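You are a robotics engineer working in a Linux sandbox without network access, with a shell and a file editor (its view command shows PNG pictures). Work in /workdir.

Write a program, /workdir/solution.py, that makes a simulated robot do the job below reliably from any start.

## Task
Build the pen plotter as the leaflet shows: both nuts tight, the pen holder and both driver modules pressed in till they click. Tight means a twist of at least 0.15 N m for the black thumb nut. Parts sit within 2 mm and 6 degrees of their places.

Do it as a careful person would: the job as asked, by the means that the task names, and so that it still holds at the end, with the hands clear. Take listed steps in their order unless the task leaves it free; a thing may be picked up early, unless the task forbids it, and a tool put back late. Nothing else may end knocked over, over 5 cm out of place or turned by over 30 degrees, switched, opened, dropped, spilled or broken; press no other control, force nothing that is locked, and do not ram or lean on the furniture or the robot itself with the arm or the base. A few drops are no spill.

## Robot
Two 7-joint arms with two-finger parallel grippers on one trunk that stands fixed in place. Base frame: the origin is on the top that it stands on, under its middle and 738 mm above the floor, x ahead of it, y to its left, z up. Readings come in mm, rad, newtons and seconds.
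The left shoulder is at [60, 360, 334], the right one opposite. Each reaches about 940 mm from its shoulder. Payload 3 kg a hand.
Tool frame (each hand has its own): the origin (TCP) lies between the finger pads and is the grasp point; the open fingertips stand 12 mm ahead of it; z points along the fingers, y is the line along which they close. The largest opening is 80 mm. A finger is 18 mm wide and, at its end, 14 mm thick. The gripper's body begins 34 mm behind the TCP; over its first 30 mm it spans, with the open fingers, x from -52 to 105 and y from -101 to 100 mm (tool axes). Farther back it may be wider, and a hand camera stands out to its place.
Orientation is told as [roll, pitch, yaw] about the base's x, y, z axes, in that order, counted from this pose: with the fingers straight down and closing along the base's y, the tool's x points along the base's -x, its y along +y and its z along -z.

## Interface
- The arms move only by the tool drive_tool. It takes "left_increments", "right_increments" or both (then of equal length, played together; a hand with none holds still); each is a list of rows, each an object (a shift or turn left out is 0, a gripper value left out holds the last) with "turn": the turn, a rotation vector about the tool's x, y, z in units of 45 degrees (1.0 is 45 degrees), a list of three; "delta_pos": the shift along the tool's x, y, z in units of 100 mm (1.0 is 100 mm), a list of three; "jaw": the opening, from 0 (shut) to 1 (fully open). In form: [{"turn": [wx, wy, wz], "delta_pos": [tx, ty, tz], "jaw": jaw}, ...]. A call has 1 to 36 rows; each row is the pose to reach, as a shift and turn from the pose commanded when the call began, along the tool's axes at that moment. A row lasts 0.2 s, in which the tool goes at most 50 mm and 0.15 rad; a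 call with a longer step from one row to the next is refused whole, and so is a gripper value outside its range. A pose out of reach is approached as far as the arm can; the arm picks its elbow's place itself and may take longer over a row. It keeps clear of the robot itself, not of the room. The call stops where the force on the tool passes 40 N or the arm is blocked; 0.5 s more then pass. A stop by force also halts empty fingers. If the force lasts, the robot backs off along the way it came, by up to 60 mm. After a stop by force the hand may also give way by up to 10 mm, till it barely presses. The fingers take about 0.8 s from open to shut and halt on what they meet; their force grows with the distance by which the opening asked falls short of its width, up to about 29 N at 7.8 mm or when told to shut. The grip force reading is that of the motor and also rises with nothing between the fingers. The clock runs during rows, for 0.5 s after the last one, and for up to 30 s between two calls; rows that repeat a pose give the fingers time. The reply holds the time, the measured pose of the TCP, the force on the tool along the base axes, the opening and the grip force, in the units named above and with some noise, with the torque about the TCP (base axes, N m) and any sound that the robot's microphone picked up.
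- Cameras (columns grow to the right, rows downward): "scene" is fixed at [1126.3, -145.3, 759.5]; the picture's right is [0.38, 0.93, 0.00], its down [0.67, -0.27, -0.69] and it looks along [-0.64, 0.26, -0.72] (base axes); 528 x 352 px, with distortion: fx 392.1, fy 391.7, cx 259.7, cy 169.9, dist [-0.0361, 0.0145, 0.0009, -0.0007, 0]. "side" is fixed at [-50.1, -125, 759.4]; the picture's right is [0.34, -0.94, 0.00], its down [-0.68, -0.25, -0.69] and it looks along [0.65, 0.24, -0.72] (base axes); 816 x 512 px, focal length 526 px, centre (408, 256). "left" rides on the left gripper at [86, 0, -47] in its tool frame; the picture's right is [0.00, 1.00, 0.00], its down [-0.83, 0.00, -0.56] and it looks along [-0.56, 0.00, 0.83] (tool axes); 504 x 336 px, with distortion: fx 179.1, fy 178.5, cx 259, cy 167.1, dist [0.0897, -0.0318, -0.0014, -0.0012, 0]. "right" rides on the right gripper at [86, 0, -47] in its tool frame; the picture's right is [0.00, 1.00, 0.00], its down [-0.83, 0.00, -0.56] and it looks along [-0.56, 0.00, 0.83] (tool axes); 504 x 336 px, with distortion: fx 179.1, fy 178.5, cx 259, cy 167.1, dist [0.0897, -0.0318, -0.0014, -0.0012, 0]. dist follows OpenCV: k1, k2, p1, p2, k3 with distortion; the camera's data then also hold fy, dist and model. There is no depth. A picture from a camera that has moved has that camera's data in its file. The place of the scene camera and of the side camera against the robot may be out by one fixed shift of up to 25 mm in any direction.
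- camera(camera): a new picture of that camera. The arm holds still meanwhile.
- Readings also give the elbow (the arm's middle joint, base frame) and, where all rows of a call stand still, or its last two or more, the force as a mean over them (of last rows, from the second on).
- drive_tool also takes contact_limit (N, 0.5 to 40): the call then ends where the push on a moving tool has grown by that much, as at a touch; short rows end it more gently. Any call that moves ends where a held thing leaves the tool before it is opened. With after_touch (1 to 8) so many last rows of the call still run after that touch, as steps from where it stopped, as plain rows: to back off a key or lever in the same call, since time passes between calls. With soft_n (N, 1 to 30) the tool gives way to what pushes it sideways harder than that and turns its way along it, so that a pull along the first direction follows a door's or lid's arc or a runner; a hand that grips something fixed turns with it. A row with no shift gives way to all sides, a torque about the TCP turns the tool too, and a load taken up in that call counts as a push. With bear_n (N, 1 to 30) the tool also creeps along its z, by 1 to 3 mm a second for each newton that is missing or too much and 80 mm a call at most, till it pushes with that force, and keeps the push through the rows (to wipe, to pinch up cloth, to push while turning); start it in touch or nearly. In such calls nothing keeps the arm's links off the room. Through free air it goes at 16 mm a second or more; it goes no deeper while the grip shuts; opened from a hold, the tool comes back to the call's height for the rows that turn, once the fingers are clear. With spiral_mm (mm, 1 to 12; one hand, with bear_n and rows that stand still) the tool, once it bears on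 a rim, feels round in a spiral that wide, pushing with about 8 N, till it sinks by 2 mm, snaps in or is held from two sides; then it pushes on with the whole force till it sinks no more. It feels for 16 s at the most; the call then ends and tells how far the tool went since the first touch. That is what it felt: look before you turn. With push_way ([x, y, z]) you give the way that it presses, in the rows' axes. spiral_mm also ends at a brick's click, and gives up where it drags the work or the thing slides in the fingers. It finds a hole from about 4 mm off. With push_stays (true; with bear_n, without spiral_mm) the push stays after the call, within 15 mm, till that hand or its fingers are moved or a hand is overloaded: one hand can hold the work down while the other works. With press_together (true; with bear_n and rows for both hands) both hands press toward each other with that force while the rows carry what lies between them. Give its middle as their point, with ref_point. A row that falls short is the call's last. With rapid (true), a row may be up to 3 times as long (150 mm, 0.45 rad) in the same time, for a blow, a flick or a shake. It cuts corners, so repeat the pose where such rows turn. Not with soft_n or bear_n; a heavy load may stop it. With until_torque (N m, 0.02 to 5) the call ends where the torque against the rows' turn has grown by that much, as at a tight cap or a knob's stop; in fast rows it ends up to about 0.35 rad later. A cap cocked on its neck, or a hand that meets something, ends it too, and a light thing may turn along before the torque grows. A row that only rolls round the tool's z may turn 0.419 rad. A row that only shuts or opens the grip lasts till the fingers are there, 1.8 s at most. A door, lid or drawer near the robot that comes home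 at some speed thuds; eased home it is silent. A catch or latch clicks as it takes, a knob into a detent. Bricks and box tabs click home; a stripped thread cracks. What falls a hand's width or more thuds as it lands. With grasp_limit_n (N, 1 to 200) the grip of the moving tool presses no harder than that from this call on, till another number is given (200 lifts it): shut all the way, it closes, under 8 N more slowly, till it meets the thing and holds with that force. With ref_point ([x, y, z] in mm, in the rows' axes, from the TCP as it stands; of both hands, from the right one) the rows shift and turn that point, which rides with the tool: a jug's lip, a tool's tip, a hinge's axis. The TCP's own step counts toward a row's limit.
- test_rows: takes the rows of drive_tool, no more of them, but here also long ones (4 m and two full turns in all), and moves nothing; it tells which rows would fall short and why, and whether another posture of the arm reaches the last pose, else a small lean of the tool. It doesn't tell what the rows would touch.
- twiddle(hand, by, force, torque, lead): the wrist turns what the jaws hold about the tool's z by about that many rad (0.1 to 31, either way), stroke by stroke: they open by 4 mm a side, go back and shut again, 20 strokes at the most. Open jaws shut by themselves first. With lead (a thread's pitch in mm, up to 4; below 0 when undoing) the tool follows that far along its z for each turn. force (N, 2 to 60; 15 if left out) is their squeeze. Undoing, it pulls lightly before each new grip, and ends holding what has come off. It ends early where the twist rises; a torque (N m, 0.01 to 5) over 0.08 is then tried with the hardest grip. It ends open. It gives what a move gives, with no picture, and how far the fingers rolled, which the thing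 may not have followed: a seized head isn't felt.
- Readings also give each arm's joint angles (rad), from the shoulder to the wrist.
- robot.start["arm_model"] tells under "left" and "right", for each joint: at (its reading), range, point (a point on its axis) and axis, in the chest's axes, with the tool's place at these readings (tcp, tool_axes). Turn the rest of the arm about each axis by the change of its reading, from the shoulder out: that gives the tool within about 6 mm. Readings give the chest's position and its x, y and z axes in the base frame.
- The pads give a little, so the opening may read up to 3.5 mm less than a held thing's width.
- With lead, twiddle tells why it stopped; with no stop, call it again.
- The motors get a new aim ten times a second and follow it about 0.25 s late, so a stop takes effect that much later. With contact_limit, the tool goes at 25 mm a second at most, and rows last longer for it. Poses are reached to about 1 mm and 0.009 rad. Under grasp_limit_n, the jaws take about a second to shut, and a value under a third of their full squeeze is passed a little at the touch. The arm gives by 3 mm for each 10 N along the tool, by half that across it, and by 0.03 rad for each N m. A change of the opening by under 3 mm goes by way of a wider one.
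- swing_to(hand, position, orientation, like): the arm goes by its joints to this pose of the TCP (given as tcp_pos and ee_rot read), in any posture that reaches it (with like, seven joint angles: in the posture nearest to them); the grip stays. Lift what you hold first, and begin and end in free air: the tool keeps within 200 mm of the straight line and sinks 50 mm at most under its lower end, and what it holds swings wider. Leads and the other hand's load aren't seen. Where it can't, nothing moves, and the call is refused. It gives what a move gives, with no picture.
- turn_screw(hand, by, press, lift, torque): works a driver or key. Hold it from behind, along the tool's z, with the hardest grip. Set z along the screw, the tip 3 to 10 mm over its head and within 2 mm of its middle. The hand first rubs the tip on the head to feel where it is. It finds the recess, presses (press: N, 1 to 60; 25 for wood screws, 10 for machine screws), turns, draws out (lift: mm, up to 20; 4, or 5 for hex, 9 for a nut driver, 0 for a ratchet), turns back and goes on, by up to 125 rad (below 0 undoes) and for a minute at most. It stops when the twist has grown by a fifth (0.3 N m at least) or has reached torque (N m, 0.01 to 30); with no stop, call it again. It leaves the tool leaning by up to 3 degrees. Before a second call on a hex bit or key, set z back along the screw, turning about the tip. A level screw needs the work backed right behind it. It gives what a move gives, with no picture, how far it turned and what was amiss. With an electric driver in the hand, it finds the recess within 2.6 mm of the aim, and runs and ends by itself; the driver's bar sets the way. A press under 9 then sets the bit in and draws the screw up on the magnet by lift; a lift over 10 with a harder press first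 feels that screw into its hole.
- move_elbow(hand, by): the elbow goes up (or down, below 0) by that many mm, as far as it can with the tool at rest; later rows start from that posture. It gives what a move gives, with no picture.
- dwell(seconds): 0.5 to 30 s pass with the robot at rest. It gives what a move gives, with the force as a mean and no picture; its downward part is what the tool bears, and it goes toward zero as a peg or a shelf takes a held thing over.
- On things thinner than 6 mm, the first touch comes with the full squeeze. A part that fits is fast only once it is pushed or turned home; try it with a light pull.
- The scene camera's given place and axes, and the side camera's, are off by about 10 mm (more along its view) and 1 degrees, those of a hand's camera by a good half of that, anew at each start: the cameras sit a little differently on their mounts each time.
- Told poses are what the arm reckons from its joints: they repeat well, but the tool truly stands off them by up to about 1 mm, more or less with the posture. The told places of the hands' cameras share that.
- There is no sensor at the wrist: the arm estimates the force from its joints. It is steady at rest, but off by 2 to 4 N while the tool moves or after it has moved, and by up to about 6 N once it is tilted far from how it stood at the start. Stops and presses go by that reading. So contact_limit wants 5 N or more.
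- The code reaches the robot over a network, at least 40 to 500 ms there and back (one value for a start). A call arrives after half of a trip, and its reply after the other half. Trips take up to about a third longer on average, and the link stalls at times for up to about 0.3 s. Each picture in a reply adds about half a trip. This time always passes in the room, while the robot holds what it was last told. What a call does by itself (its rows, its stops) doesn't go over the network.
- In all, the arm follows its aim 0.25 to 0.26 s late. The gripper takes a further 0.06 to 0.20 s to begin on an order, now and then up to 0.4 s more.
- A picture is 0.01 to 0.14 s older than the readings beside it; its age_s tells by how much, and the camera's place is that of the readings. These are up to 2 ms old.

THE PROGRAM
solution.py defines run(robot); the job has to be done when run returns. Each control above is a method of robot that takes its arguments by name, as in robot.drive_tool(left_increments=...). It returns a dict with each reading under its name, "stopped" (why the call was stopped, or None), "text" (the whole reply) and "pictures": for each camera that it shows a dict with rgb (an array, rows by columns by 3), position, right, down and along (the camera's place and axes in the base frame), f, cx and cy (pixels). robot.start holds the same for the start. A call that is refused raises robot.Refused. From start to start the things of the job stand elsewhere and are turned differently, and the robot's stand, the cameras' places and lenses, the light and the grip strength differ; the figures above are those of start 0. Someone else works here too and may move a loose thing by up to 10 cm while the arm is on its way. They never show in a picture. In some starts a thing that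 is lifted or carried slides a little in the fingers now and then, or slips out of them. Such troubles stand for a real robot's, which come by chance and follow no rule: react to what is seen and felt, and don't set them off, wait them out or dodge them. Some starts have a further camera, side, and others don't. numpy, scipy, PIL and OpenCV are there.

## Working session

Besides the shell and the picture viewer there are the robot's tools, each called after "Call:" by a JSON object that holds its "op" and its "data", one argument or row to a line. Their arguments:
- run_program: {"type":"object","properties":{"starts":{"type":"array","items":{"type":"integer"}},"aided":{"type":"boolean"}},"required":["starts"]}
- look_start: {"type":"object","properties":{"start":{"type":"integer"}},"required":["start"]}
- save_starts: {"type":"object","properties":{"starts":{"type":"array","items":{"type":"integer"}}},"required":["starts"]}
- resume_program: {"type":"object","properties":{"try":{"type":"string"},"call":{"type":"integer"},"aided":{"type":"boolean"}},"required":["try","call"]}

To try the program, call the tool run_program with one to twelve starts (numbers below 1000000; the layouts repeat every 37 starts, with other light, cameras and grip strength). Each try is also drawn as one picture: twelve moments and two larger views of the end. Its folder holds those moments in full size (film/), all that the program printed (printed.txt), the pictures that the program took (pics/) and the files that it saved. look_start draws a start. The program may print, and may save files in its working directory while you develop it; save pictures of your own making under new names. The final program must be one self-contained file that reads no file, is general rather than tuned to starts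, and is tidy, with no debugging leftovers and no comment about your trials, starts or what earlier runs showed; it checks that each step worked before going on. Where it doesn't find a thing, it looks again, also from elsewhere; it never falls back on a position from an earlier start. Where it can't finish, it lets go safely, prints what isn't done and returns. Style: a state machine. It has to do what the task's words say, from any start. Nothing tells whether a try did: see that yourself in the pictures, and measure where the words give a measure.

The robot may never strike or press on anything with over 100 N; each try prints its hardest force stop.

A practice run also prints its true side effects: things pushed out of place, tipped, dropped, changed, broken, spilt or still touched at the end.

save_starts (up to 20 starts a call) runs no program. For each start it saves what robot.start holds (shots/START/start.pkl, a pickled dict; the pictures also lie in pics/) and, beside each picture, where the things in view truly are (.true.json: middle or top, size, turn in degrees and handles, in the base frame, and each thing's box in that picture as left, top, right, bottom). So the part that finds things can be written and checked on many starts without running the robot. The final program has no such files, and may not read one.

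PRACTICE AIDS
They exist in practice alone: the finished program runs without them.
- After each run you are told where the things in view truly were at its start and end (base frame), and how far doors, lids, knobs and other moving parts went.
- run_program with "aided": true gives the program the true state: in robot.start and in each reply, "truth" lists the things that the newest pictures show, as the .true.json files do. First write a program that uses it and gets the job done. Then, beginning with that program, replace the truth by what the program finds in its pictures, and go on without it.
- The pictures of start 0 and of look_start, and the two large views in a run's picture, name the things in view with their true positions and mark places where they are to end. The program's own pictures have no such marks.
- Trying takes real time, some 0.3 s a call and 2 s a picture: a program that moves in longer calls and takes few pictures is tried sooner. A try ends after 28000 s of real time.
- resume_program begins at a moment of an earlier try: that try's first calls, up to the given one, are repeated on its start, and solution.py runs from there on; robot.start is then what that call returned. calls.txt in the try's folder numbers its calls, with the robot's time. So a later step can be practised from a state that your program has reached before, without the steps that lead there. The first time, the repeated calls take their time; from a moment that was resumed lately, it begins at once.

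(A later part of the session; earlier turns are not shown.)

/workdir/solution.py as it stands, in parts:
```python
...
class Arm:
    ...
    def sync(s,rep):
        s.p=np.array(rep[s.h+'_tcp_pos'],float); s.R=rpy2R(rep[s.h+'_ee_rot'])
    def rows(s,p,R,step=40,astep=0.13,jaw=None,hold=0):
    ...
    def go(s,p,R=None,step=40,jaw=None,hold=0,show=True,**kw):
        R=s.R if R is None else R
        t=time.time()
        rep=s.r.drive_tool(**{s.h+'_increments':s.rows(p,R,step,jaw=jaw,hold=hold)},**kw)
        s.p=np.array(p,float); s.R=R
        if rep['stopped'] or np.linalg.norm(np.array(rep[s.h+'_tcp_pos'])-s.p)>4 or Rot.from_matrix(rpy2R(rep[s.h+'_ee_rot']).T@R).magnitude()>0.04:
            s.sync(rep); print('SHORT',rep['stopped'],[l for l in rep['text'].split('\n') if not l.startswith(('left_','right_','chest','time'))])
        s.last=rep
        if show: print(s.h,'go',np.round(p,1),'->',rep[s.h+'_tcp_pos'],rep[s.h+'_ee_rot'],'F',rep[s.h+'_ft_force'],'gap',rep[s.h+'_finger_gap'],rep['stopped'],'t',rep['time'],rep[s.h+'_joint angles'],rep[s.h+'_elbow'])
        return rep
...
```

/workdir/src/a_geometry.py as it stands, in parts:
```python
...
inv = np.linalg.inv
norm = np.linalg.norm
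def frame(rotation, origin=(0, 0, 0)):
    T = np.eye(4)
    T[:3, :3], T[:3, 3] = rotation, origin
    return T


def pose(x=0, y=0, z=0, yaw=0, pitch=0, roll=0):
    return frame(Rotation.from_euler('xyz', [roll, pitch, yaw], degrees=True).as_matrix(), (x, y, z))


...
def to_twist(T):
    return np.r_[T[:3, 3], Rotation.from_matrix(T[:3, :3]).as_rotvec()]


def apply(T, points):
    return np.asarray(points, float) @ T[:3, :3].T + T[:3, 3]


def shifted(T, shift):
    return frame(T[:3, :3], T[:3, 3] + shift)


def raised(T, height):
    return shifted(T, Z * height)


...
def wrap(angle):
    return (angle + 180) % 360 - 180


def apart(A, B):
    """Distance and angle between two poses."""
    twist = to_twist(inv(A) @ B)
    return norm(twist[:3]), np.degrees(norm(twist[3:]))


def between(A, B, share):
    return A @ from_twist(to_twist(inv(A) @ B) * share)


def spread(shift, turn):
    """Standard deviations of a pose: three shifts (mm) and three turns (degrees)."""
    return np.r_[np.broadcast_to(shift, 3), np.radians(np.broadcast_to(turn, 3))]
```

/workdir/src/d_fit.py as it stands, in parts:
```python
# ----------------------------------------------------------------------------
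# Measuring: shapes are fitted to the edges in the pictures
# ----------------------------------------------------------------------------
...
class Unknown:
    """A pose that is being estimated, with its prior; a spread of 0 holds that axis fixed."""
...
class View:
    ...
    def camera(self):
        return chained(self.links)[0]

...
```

View /workdir/v/a.png

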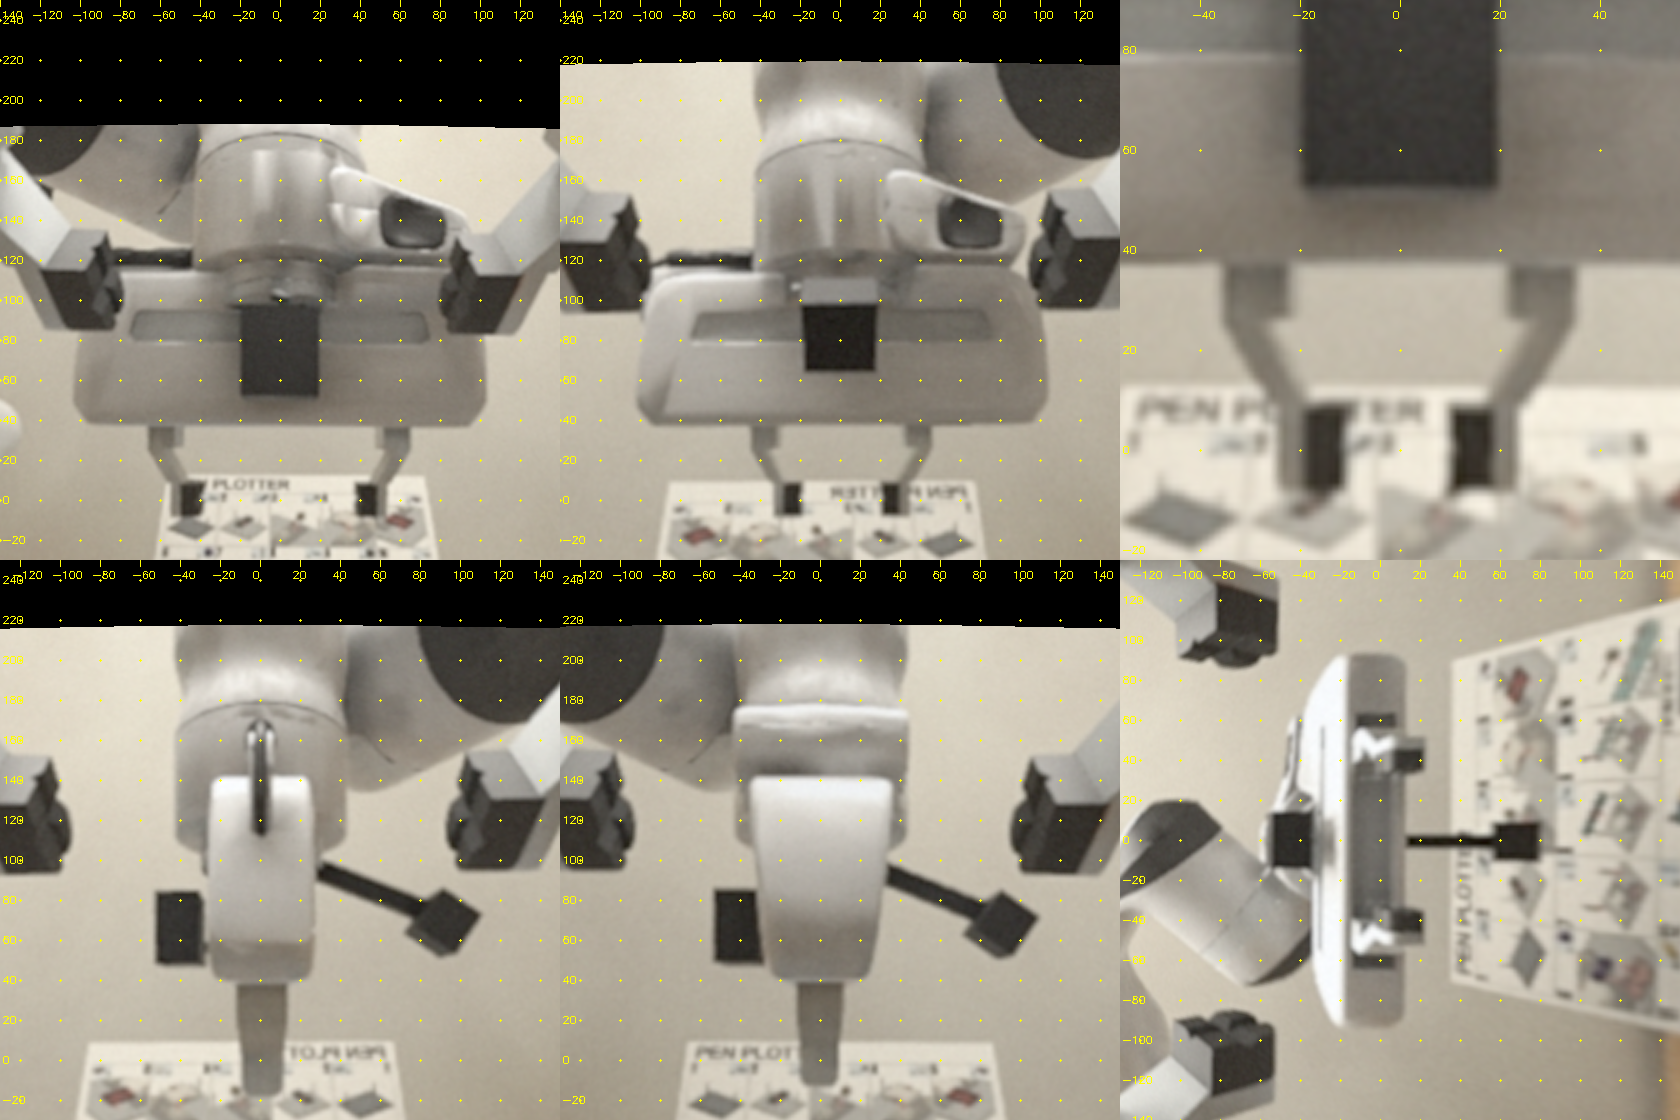

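```bash
cd /workdir; df -h . | tail -1; cat > src/e_arm.py <<'E'
# ----------------------------------------------------------------------------
# The arms
# ----------------------------------------------------------------------------

DOWN = frame(np.diag([-1.0, 1.0, -1.0]))
CAMERA = frame(np.column_stack([(0, 1, 0), (-0.82646, 0, -0.56299), (-0.56299, 0, 0.82646)]), (86, 0, -47))
FULL_OPEN = 80.0
MOST_ROWS = 36
LIMIT_MARGIN = 0.06


class Trouble(Exception):
    """A step didn't go as planned; the state machine decides what to do about it."""


def hand_pose(x, y, z, yaw=0, pitch=0):
    """A tool pose, counted from fingers down; a positive pitch lifts the hand's camera."""
    return pose(x, y, z, yaw, pitch) @ DOWN


def camera_at(x, y, z, yaw, pitch):
    """The tool pose that puts the hand's camera at a place."""
    tool = hand_pose(x, y, z, yaw, pitch)
    return shifted(tool, -tool[:3, :3] @ CAMERA[:3, 3])


def heading_of(tool):
    return np.degrees(np.arctan2(-tool[0, 1], tool[1, 1]))


class Arm:
    def __init__(self, robot, side):
        self.robot, self.side = robot, side
        model = robot.start['arm_model'][side]
        chest = frame(np.array(robot.start['chest axes']).T, robot.start['chest position'])
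        self.model_joints = np.array(model['at'])
        self.limits = np.array(model['range'])
        self.model_points = apply(chest, model['point'])
        self.model_axes = np.array([chest[:3, :3] @ axis / norm(axis) for axis in np.array(model['axis'])])
        self.model_tool = chest @ frame(Rotation.from_matrix(np.array(model['tool_axes']).T).as_matrix(), model['tcp'])
        self.shoulder = self.model_points[0]
        self.sense = np.sign(self.model_axes[0, 2])
        self.mount = Unknown(np.eye(4), spread((6, 6, 9), 0.7))
        self.calibrated = False
        self.read(robot.start)

    def read(self, reply):
        def reading(name):
            return np.array(reply[f'{self.side}_{name}'], float)
        self.tool = frame(Rotation.from_euler('xyz', reading('ee_rot')).as_matrix(), reading('tcp_pos')) @ DOWN
        self.joints, self.force = reading('joint angles'), reading('ft_force')
        self.torque, self.gap = reading('wrist_torque'), float(reading('finger_gap'))
        return reply

    def kinematics(self, joints):
        """The tool's pose, and a point and the direction of each joint's axis."""
        turns = Rotation.from_rotvec(self.model_axes * (joints - self.model_joints)[:, None]).as_matrix()
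        T, points, axes = np.eye(4), [], []
        for turn, point, axis in zip(turns, self.model_points, self.model_axes):
            points.append(apply(T, point))
            axes.append(T[:3, :3] @ axis)
            T = T @ frame(turn, point - turn @ point)
        return T @ self.model_tool, np.array(points), np.array(axes)

    def elbow_side(self, points):
        """How far the elbow stands out of the upright plane through shoulder and wrist, and that plane's normal."""
        normal = np.cross(Z, points[5] - self.shoulder)
        normal *= np.sign(self.shoulder[1]) / norm(normal)
        return (points[3] - self.shoulder) @ normal, normal

    def posture(self, tool, seed=None):
        """Joint angles that reach a pose with the elbow as upright as may be, or None."""
        wrist = apply(tool, (0, 0, -207)) - self.shoulder
        if norm(wrist) > 810:
            return None
        low, high = self.limits[:, 0] + LIMIT_MARGIN, self.limits[:, 1] - LIMIT_MARGIN
        if seed is None:
            bearing = np.degrees(np.arctan2(wrist[1], wrist[0]))
            middle = np.degrees(self.limits[6].mean())
            roll = middle + wrap(self.sense * (bearing - heading_of(tool)) - middle)
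            seed = np.array([np.radians(self.sense * bearing), 0.4, 0, 2.0, 0, 0.75, np.radians(roll)])
        joints = np.clip(seed, low, high)
        for _ in range(40):
            reached, points, axes = self.kinematics(joints)
            side, normal = self.elbow_side(points)
            turn = Rotation.from_matrix(tool[:3, :3] @ reached[:3, :3].T).as_rotvec()
            error = np.r_[tool[:3, 3] - reached[:3, 3], 200 * turn, -0.02 * side]
            elbow = np.cross(axes, points[3] - points) @ normal * (np.arange(7) < 3)
            J = np.vstack([np.cross(axes, reached[:3, 3] - points).T, 200 * axes.T, 0.02 * elbow])
            pull = J.T @ error
            J = J * ~(((joints <= low) & (pull < 0)) | ((joints >= high) & (pull > 0)))
            step = np.linalg.solve(J.T @ J + (4 + norm(error[:6])) * np.eye(7), J.T @ error)
            step *= min(1, 0.4 / (np.abs(step).max() + 1e-9))
            joints = np.clip(joints + step, low, high)
            if np.abs(step).max() < 2e-3:
                break
        distance, angle = apart(self.kinematics(joints)[0], tool)
        return joints if distance < 1.5 and angle < 0.7 and -190 < side < 70 and joints[3] > 0.52 else None

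    def rows(self, path, step, hold=0, opening=None):
        """Rows that lead from the present pose through the poses of `path`."""
        poses, last = [], self.tool
        for goal in path:
            distance, angle = apart(last, goal)
            count = max(1, int(np.ceil(distance / step)), int(np.ceil(angle / min(7.5, step / 2))))
            poses += [between(last, goal, k / count) for k in range(1, count + 1)]
            last = goal
        return poses + [last] * hold

    def increments(self, poses, opening=None):
        twists = [to_twist(inv(self.tool) @ T) for T in poses]
        jaw = {} if opening is None else {'jaw': float(np.clip(opening / FULL_OPEN, 0, 1))}
        return {f'{self.side}_increments': [
            {'delta_pos': (t[:3] / 100).tolist(), 'turn': (t[3:] / (np.pi / 4)).tolist(), **jaw} for t in twists]}

    def drive(self, poses, opening=None, **options):
        return self.read(self.robot.drive_tool(**self.increments(poses, opening), **options))


E
cat > dev/hooks.py <<'E'
import os as _os, time as _time, pickle as _pickle
np.set_printoptions(precision=2, suppress=True, linewidth=200)
_LOG = open('log.txt', 'w')
def log(*a):
    print(*a, file=_LOG, flush=True)
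class Spy:
    def __init__(self, robot):
        self.robot, self.start, self.Refused = robot, robot.start, robot.Refused
        self.n, self.shots, self.t0 = 0, 0, _time.time()
        self.tape = open('tape.pkl', 'wb')
        self.keep('start', {}, robot.start)
    def keep(self, name, kw, rep):
        slim = rep
        if isinstance(rep, dict):
            slim = dict(rep)
            slim['pictures'] = {c: {k: v for k, v in p.items() if k != 'rgb'} for c, p in rep.get('pictures', {}).items()}
        _pickle.dump((name, kw, slim), self.tape); self.tape.flush()
    def __getattr__(self, name):
        def call(**kw):
            self.n += 1
            brief = {k: (len(v) if k.endswith('increments') else np.round(v, 2).tolist() if isinstance(v, (list, float)) else v) for k, v in kw.items()}
            try:
                rep = getattr(self.robot, name)(**kw)
            except self.Refused as e:
                log('  #%d %s %s REFUSED %s' % (self.n, name, brief, e)); self.keep(name, kw, str(e)); raise
            self.keep(name, kw, rep)
            side = kw.get('hand') or ('right' if 'right_increments' in kw else 'left')
            extra = [l for l in rep['text'].split('\n') if not l.startswith(('left_', 'right_', 'chest', 'time', 'left joints', 'right joints', 'taken'))]
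            if name == 'camera':
                self.shots += 1; log('  #%d camera %s shot %d' % (self.n, kw['camera'], self.shots))
            elif side + '_tcp_pos' in rep:
                log('  #%d t=%.0f/%.0f %s %s' % (self.n, rep['time'], _time.time() - self.t0, name[:5], str(brief).replace("'", '').replace('_increments', '')), rep[side + '_tcp_pos'], np.degrees(rep[side + '_ee_rot']).round(1).tolist(), 'F', rep[side + '_ft_force'], 'Tz', rep[side + '_wrist_torque'][2], 'gap', rep[side + '_finger_gap'], rep[side + '_grasp_force'], 'elb', np.round(rep[side + '_elbow']).astype(int).tolist(), 'j7', rep[side + '_joint angles'][6], *extra)
            else:
                log('  #%d %s' % (self.n, name), *extra)
            return rep
        return call
_run = run
def run(robot):
    return _run(Spy(robot))
E
cat > dev/x1.py <<'E'
def run(robot):
    L,R=Arm(robot,'left'),Arm(robot,'right')
    def go(a,T,step=45,hold=2,**k): return a.drive(a.rows([T],step,hold),**k)
    go(R,hand_pose(450,-480,330),hold=0)
    go(L,raised(L.tool,380-L.tool[2,3]),hold=0)
    go(L,hand_pose(600,150,380),hold=0)
    for v in [(650,110,270,0,0),(720,170,260,-90,10),(520,200,260,-90,10),(330,190,260,-90,10),(420,110,260,-170,10),(330,100,260,-5,10),(520,40,260,60,5)]:
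        T=camera_at(*v); q=L.posture(T)
        go(L,T); log(q,L.joints)
        robot.camera(camera='left')
    if abs(robot.start['left_tcp_pos'][0]-530.4)<0.3 and abs(robot.start['left_tcp_pos'][1]-455.8)<0.3:
        T=hand_pose(540,120,160,-90)
        go(L,T)
        for hold in (0,0,2,2): go(L,T,hold=hold)
        for k in range(6): go(L,raised(L.tool,-3),hold=0,step=3)
        for d in (0.2,0.2,0.2,-0.2,-0.2,-0.5,0.5,0.5,1,-1): go(L,shifted(L.tool,(d,0,0)),hold=1)
        for d in (0.2,0.2,0.2,-0.2,-0.2,-0.5,0.5,0.5,1,-1): go(L,shifted(L.tool,(0,d,0)),hold=1)
        for k in range(3):
            go(L,T); go(L,T); go(L,raised(T,-20),step=4,contact_limit=6)
E
cat src/a_geometry.py src/b_shape.py src/d_fit.py src/e_arm.py dev/x1.py dev/hooks.py > solution.py
```

```text
/dev/vda        252G  1.7G   80G   3% /
```

Call:
{"op": "run_program", "data": {
  "starts": [0,1,2,5,7,9,11,13]
}}

```text
start 0: the program ran to its end; ended at 91 s after 57 calls; force stops 0; side effects: none; picture: runs/009_start0/film.png
truly, at the start (base frame, mm): plotter base middle [554.0, 218.0, 51.0], turned 2.0 degrees; bed sled middle [357.0, 238.0, 16.0], turned -11.0 degrees; paper bed middle [385.0, 28.0, 7.0], turned 5.0 degrees; plotter gantry middle [553.0, 13.0, 12.0], turned -1.0 degrees; sled motor middle [304.0, 60.0, 11.0], turned 18.0 degrees; spacer tube middle [320.0, 139.0, 34.0], turned 12.0 degrees; sled motor middle [231.0, 35.0, 11.0], turned -16.0 degrees; spacer tube middle [267.0, 217.0, 34.0], turned -31.0 degrees; controller board middle [579.0, 74.0, 10.0], turned 6.0 degrees; plotter pen middle [772.0, 300.0, 56.0], turned 4.0 degrees; black thumb nut middle [779.0, 43.0, 10.0], turned 22.0 degrees; black thumb nut middle [859.0,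 98.0, 10.0], turned -8.0 degrees; driver module middle [727.0, 205.0, 22.0], turned 4.0 degrees; driver module middle [775.0, 208.0, 22.0], turned 4.0 degrees; pen holder middle [720.0, 299.0, 20.0], turned 4.0 degrees; pen plotter leaflet middle [526.0, 487.0, 135.0], turned -1.0 degrees
truly, at the end (base frame, mm): plotter base middle [554.0, 218.0, 51.0], turned 2.0 degrees; bed sled middle [357.0, 238.0, 16.0], turned -11.0 degrees; paper bed middle [385.0, 28.0, 7.0], turned 5.0 degrees; plotter gantry middle [553.0, 13.0, 12.0], turned -1.0 degrees; sled motor middle [304.0, 60.0, 11.0], turned 18.0 degrees; spacer tube middle [320.0, 139.0, 34.0], turned 12.0 degrees; sled motor middle [231.0, 35.0, 11.0], turned -16.0 degrees; spacer tube middle [267.0, 217.0, 34.0], turned -31.0 degrees; controller board middle [579.0, 74.0, 10.0], turned 6.0 degrees; plotter pen middle [772.0, 300.0, 56.0], turned 4.0 degrees; black thumb nut middle [779.0, 43.0, 10.0], turned 22.0 degrees; black thumb nut middle [859.0, 98.0, 10.0], turned -8.0 degrees; driver module middle [727.0, 205.0, 22.0], turned 4.0 degrees; driver module middle [775.0, 208.0, 22.0], turned 4.0 degrees; pen holder middle [720.0, 299.0, 20.0], turned 4.0 degrees; plotter parts rack middle [746.0, 269.0, 22.0], turned 4.0 degrees

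start 1: the program ran to its end; ended at 31 s after 17 calls; force stops 0; side effects: none; picture: runs/009_start1/film.png
truly, at the start (base frame, mm): plotter base middle [522.0, 168.0, 51.0], turned -10.0 degrees; bed sled middle [344.0, 190.0, 16.0], turned 12.0 degrees; paper bed middle [342.0, 53.0, 7.0], turned 6.0 degrees; plotter gantry middle [537.0, -44.0, 12.0], turned -10.0 degrees; sled motor middle [384.0, -35.0, 11.0], turned 17.0 degrees; spacer tube middle [238.0, 156.0, 34.0], turned -7.0 degrees; sled motor middle [191.0, 95.0, 11.0], turned 4.0 degrees; spacer tube middle [269.0, 209.0, 34.0], turned -35.0 degrees; controller board middle [714.0, -26.0, 10.0], turned 33.0 degrees; plotter pen middle [782.0, 221.0, 56.0], turned -2.0 degrees; black thumb nut middle [714.0, 65.0, 10.0], turned 19.0 degrees; black thumb nut middle [778.0, -72.0, 10.0], turned -1.0 degrees; driver module middle [727.0, 131.0, 22.0], turned -2.0 degrees; driver module middle [775.0, 129.0, 22.0], turned -2.0 degrees; pen holder middle [730.0, 225.0, 20.0], turned -2.0 degrees; pen plotter leaflet middle [480.0, 438.0, 135.0], turned -9.0 degrees
truly, at the end (base frame, mm): plotter base middle [522.0, 168.0, 51.0], turned -10.0 degrees; bed sled middle [344.0, 190.0, 16.0], turned 12.0 degrees; paper bed middle [342.0, 53.0, 7.0], turned 6.0 degrees; plotter gantry middle [537.0, -44.0, 12.0], turned -10.0 degrees; sled motor middle [384.0, -35.0, 11.0], turned 17.0 degrees; spacer tube middle [238.0, 156.0, 34.0], turned -7.0 degrees; sled motor middle [191.0, 95.0, 11.0], turned 4.0 degrees; spacer tube middle [269.0, 209.0, 34.0], turned -35.0 degrees; controller board middle [714.0, -26.0, 10.0], turned 33.0 degrees; plotter pen middle [782.0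, 221.0, 56.0], turned -2.0 degrees; black thumb nut middle [714.0, 65.0, 10.0], turned 19.0 degrees; black thumb nut middle [778.0, -72.0, 10.0], turned -1.0 degrees; driver module middle [727.0, 131.0, 22.0], turned -2.0 degrees; driver module middle [775.0, 129.0, 22.0], turned -2.0 degrees; pen holder middle [730.0, 225.0, 20.0], turned -2.0 degrees; plotter parts rack middle [753.0, 192.0, 22.0], turned -2.0 degrees

start 2: the program ran to its end; ended at 32 s after 17 calls; force stops 0; side effects: none; picture: runs/009_start2/film.png
truly, at the start (base frame, mm): plotter base middle [536.0, 172.0, 51.0], turned -10.0 degrees; bed sled middle [326.0, 177.0, 16.0], turned 1.0 degrees; paper bed middle [346.0, 21.0, 7.0], turned 9.0 degrees; plotter gantry middle [510.0, -28.0, 12.0], turned 2.0 degrees; sled motor middle [277.0, -15.0, 11.0], turned 7.0 degrees; spacer tube middle [389.0, 172.0, 34.0], turned -12.0 degrees; sled motor middle [217.0, -46.0, 11.0], turned -5.0 degrees; spacer tube middle [219.0, 186.0, 34.0], turned 34.0 degrees; controller board middle [741.0, 80.0, 10.0], turned -31.0 degrees; plotter pen middle [803.0, 253.0, 56.0], turned 5.0 degrees; black thumb nut middle [702.0, -59.0, 10.0], turned -16.0 degrees; black thumb nut middle [904.0, 130.0, 8.0], turned 0.0 degrees; driver module middle [759.0, 157.0, 22.0], turned 5.0 degrees; driver module middle [807.0, 161.0, 22.0], turned 5.0 degrees; pen holder middle [751.0, 250.0, 20.0], turned 5.0 degrees; pen plotter leaflet middle [447.0, 427.0, 135.0], turned 6.0 degrees
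truly, at the end (base frame, mm): plotter base middle [536.0, 172.0, 51.0], turned -10.0 degrees; bed sled middle [326.0, 177.0, 16.0], turned 1.0 degrees; paper bed middle [346.0, 21.0, 7.0], turned 9.0 degrees; plotter gantry middle [510.0, -28.0, 12.0], turned 2.0 degrees; sled motor middle [277.0, -15.0, 11.0], turned 7.0 degrees; spacer tube middle [389.0, 172.0, 34.0], turned -12.0 degrees; sled motor middle [217.0, -46.0, 11.0], turned -5.0 degrees; spacer tube middle [219.0, 186.0, 34.0], turned 34.0 degrees; controller board middle [741.0, 80.0, 10.0], turned -31.0 degrees; plotter pen middle [803.0, 253.0, 56.0], turned 5.0 degrees; black thumb nut middle [702.0, -59.0, 10.0], turned -16.0 degrees; black thumb nut middle [904.0, 130.0, 8.0], turned 0.0 degrees; driver module middle [759.0, 157.0, 22.0], turned 5.0 degrees; driver module middle [807.0, 161.0, 22.0], turned 5.0 degrees; pen holder middle [751.0, 250.0, 20.0], turned 5.0 degrees; plotter parts rack middle [777.0, 221.0, 22.0], turned 5.0 degrees

start 5: the program ran to its end; ended at 30 s after 17 calls; force stops 0; side effects: none; picture: runs/009_start5/film.png
truly, at the start (base frame, mm): plotter base middle [544.0, 216.0, 51.0], turned 4.0 degrees; bed sled middle [377.0, 258.0, 16.0], turned 11.0 degrees; paper bed middle [344.0, 54.0, 7.0], turned -1.0 degrees; plotter gantry middle [503.0, 43.0, 12.0], turned 8.0 degrees; sled motor middle [308.0, 194.0, 11.0], turned 1.0 degrees; spacer tube middle [371.0, 153.0, 34.0], turned -21.0 degrees; sled motor middle [207.0, 100.0, 11.0], turned 24.0 degrees; spacer tube middle [207.0, 213.0, 34.0], turned 21.0 degrees; controller board middle [704.0, 43.0, 10.0], turned 10.0 degrees; plotter pen middle [762.0, 258.0, 56.0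], turned 1.0 degrees; black thumb nut middle [840.0, 193.0, 10.0], turned -23.0 degrees; black thumb nut middle [802.0, -15.0, 10.0], turned -23.0 degrees; driver module middle [711.0, 165.0, 22.0], turned 1.0 degrees; driver module middle [759.0, 166.0, 22.0], turned 1.0 degrees; pen holder middle [710.0, 259.0, 20.0], turned 1.0 degrees; pen plotter leaflet middle [426.0, 476.0, 135.0], turned 8.0 degrees
truly, at the end (base frame, mm): plotter base middle [544.0, 216.0, 51.0], turned 4.0 degrees; bed sled middle [377.0, 258.0, 16.0], turned 11.0 degrees; paper bed middle [344.0, 54.0, 7.0], turned -1.0 degrees; plotter gantry middle [503.0, 43.0, 12.0], turned 8.0 degrees; sled motor middle [308.0, 194.0, 11.0], turned 1.0 degrees; spacer tube middle [371.0, 153.0, 34.0], turned -21.0 degrees; sled motor middle [207.0, 100.0, 11.0], turned 24.0 degrees; spacer tube middle [207.0, 213.0, 34.0], turned 21.0 degrees; controller board middle [704.0, 43.0, 10.0], turned 10.0 degrees; plotter pen middle [762.0, 258.0, 56.0], turned 1.0 degrees; black thumb nut middle [840.0, 193.0, 10.0], turned -23.0 degrees; black thumb nut middle [802.0, -15.0, 10.0], turned -23.0 degrees; driver module middle [711.0, 165.0, 22.0], turned 1.0 degrees; driver module middle [759.0, 166.0, 22.0], turned 1.0 degrees; pen holder middle [710.0, 259.0, 20.0], turned 1.0 degrees; plotter parts rack middle [734.0, 228.0, 22.0], turned 1.0 degrees

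start 7: the program ran to its end; ended at 29 s after 17 calls; force stops 0; side effects: none; picture: runs/009_start7/film.png
truly, at the start (base frame, mm): plotter base middle [549.0, 170.0, 51.0], turned 11.0 degrees; bed sled middle [335.0, 191.0, 16.0], turned 17.0 degrees; paper bed middle [356.0, -32.0, 7.0], turned -26.0 degrees; plotter gantry middle [535.0, 16.0, 12.0], turned -8.0 degrees; sled motor middle [269.0, -4.0, 11.0], turned 7.0 degrees; spacer tube middle [244.0, 132.0, 34.0], turned 11.0 degrees; sled motor middle [189.0, 129.0, 11.0], turned -4.0 degrees; spacer tube middle [250.0, 212.0, 34.0], turned -13.0 degrees; controller board middle [703.0, 10.0, 10.0], turned 39.0 degrees; plotter pen middle [797.0, 238.0, 56.0], turned 5.0 degrees; black thumb nut middle [769.0, -14.0, 10.0], turned -4.0 degrees; black thumb nut middle [830.0, 81.0, 10.0], turned 30.0 degrees; driver module middle [753.0, 142.0, 22.0], turned 5.0 degrees; driver module middle [801.0, 146.0, 22.0], turned 5.0 degrees; pen holder middle [745.0, 235.0, 20.0], turned 5.0 degrees; pen plotter leaflet middle [476.0, 421.0, 135.0], turned -8.0 degrees
truly, at the end (base frame, mm): plotter base middle [549.0, 170.0, 51.0], turned 11.0 degrees; bed sled middle [335.0, 191.0, 16.0], turned 17.0 degrees; paper bed middle [356.0, -32.0, 7.0], turned -26.0 degrees; plotter gantry middle [535.0, 16.0, 12.0], turned -8.0 degrees; sled motor middle [269.0, -4.0, 11.0], turned 7.0 degrees; spacer tube middle [244.0, 132.0, 34.0], turned 11.0 degrees; sled motor middle [189.0, 129.0, 11.0], turned -4.0 degrees; spacer tube middle [250.0, 212.0, 34.0], turned -13.0 degrees; controller board middle [703.0, 10.0, 10.0], turned 39.0 degrees; plotter pen middle [797.0, 238.0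, 56.0], turned 5.0 degrees; black thumb nut middle [769.0, -14.0, 10.0], turned -4.0 degrees; black thumb nut middle [830.0, 81.0, 10.0], turned 30.0 degrees; driver module middle [753.0, 142.0, 22.0], turned 5.0 degrees; driver module middle [801.0, 146.0, 22.0], turned 5.0 degrees; pen holder middle [745.0, 235.0, 20.0], turned 5.0 degrees; plotter parts rack middle [772.0, 206.0, 22.0], turned 5.0 degrees

start 9: the program ran to its end; ended at 30 s after 17 calls; force stops 0; side effects: none; picture: runs/009_start9/film.png
truly, at the start (base frame, mm): plotter base middle [531.0, 149.0, 51.0], turned 1.0 degrees; bed sled middle [369.0, 187.0, 16.0], turned 0.0 degrees; paper bed middle [362.0, 25.0, 7.0], turned 3.0 degrees; plotter gantry middle [519.0, -53.0, 12.0], turned 0.0 degrees; sled motor middle [277.0, 28.0, 11.0], turned -2.0 degrees; spacer tube middle [277.0, 115.0, 34.0], turned -8.0 degrees; sled motor middle [194.0, 71.0, 11.0], turned -1.0 degrees; spacer tube middle [263.0, 158.0, 34.0], turned 37.0 degrees; controller board middle [694.0, -47.0, 10.0], turned 19.0 degrees; plotter pen middle [766.0, 209.0, 56.0], turned 3.0 degrees; black thumb nut middle [711.0, 61.0, 10.0], turned 32.0 degrees; black thumb nut middle [808.0, -49.0, 10.0], turned -9.0 degrees; driver module middle [719.0, 114.0, 22.0], turned 3.0 degrees; driver module middle [767.0, 117.0, 22.0], turned 3.0 degrees; pen holder middle [714.0, 208.0, 20.0], turned 3.0 degrees; pen plotter leaflet middle [479.0, 400.0, 135.0], turned 7.0 degrees
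truly, at the end (base frame, mm): plotter base middle [531.0, 149.0, 51.0], turned 1.0 degrees; bed sled middle [369.0, 187.0, 16.0], turned 0.0 degrees; paper bed middle [362.0, 25.0, 7.0], turned 3.0 degrees; plotter gantry middle [519.0, -53.0, 12.0], turned 0.0 degrees; sled motor middle [277.0, 28.0, 11.0], turned -2.0 degrees; spacer tube middle [277.0, 115.0, 34.0], turned -8.0 degrees; sled motor middle [194.0, 71.0, 11.0], turned -1.0 degrees; spacer tube middle [263.0, 158.0, 34.0], turned 37.0 degrees; controller board middle [694.0, -47.0, 10.0], turned 19.0 degrees; plotter pen middle [766.0, 209.0, 56.0], turned 3.0 degrees; black thumb nut middle [711.0, 61.0, 10.0], turned 32.0 degrees; black thumb nut middle [808.0, -49.0, 10.0], turned -9.0 degrees; driver module middle [719.0, 114.0, 22.0], turned 3.0 degrees; driver module middle [767.0, 117.0, 22.0], turned 3.0 degrees; pen holder middle [714.0, 208.0, 20.0], turned 3.0 degrees; plotter parts rack middle [740.0, 178.0, 22.0], turned 3.0 degrees

start 11: the program ran to its end; ended at 28 s after 17 calls; force stops 0; side effects: none; picture: runs/009_start11/film.png
truly, at the start (base frame, mm): plotter base middle [546.0, 179.0, 51.0], turned -12.0 degrees; bed sled middle [339.0, 189.0, 16.0], turned 8.0 degrees; paper bed middle [359.0, 47.0, 7.0], turned 20.0 degrees; plotter gantry middle [510.0, -46.0, 12.0], turned 2.0 degrees; sled motor middle [284.0, 24.0, 11.0], turned 21.0 degrees; spacer tube middle [244.0, 131.0, 34.0], turned -25.0 degrees; sled motor middle [341.0, -47.0, 11.0], turned 18.0 degrees; spacer tube middle [242.0, 212.0, 34.0], turned 6.0 degrees; controller board middle [702.0, 15.0, 10.0], turned 10.0 degrees; plotter pen middle [795.0, 259.0, 56.0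], turned -3.0 degrees; black thumb nut middle [779.0, 2.0, 10.0], turned -1.0 degrees; black thumb nut middle [829.0, 106.0, 10.0], turned -28.0 degrees; driver module middle [738.0, 170.0, 22.0], turned -3.0 degrees; driver module middle [786.0, 167.0, 22.0], turned -3.0 degrees; pen holder middle [743.0, 264.0, 20.0], turned -3.0 degrees; pen plotter leaflet middle [461.0, 441.0, 135.0], turned -12.0 degrees
truly, at the end (base frame, mm): plotter base middle [546.0, 179.0, 51.0], turned -12.0 degrees; bed sled middle [339.0, 189.0, 16.0], turned 8.0 degrees; paper bed middle [359.0, 47.0, 7.0], turned 20.0 degrees; plotter gantry middle [510.0, -46.0, 12.0], turned 2.0 degrees; sled motor middle [284.0, 24.0, 11.0], turned 21.0 degrees; spacer tube middle [244.0, 131.0, 34.0], turned -25.0 degrees; sled motor middle [341.0, -47.0, 11.0], turned 18.0 degrees; spacer tube middle [242.0, 212.0, 34.0], turned 6.0 degrees; controller board middle [702.0, 15.0, 10.0], turned 10.0 degrees; plotter pen middle [795.0, 259.0, 56.0], turned -3.0 degrees; black thumb nut middle [779.0, 2.0, 10.0], turned -1.0 degrees; black thumb nut middle [829.0, 106.0, 10.0], turned -28.0 degrees; driver module middle [738.0, 170.0, 22.0], turned -3.0 degrees; driver module middle [786.0, 167.0, 22.0], turned -3.0 degrees; pen holder middle [743.0, 264.0, 20.0], turned -3.0 degrees; plotter parts rack middle [765.0, 230.0, 22.0], turned -3.0 degrees

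start 13: the program ran to its end; ended at 27 s after 17 calls; force stops 0; side effects: none; picture: runs/009_start13/film.png
truly, at the start (base frame, mm): plotter base middle [523.0, 171.0, 51.0], turned 12.0 degrees; bed sled middle [336.0, 202.0, 16.0], turned -18.0 degrees; paper bed middle [347.0, 67.0, 7.0], turned -14.0 degrees; plotter gantry middle [505.0, 0.0, 12.0], turned 4.0 degrees; sled motor middle [306.0, -22.0, 11.0], turned 6.0 degrees; spacer tube middle [254.0, 164.0, 34.0], turned -16.0 degrees; sled motor middle [251.0, -3.0, 11.0], turned 0.0 degrees; spacer tube middle [235.0, 118.0, 34.0], turned 29.0 degrees; controller board middle [713.0, -24.0, 10.0], turned -7.0 degrees; plotter pen middle [801.0, 175.0, 56.0], turned -20.0 degrees; black thumb nut middle [645.0, 15.0, 10.0], turned 1.0 degrees; black thumb nut middle [804.0, -1.0, 10.0], turned -11.0 degrees; driver module middle [721.0, 107.0, 22.0], turned -20.0 degrees; driver module middle [766.0, 90.0, 22.0], turned -20.0 degrees; pen holder middle [753.0, 195.0, 20.0], turned -20.0 degrees; pen plotter leaflet middle [511.0, 424.0, 135.0], turned 2.0 degrees
truly, at the end (base frame, mm): plotter base middle [523.0, 171.0, 51.0], turned 12.0 degrees; bed sled middle [336.0, 202.0, 16.0], turned -18.0 degrees; paper bed middle [347.0, 67.0, 7.0], turned -14.0 degrees; plotter gantry middle [505.0, 0.0, 12.0], turned 4.0 degrees; sled motor middle [306.0, -22.0, 11.0], turned 6.0 degrees; spacer tube middle [254.0, 164.0, 34.0], turned -16.0 degrees; sled motor middle [251.0, -3.0, 11.0], turned 0.0 degrees; spacer tube middle [235.0, 118.0, 34.0], turned 29.0 degrees; controller board middle [713.0, -24.0, 10.0], turned -7.0 degrees; plotter pen middle [801.0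, 175.0, 56.0], turned -20.0 degrees; black thumb nut middle [645.0, 15.0, 10.0], turned 1.0 degrees; black thumb nut middle [804.0, -1.0, 10.0], turned -11.0 degrees; driver module middle [721.0, 107.0, 22.0], turned -20.0 degrees; driver module middle [766.0, 90.0, 22.0], turned -20.0 degrees; pen holder middle [753.0, 195.0, 20.0], turned -20.0 degrees; plotter parts rack middle [765.0, 157.0, 22.0], turned -20.0 degrees
```

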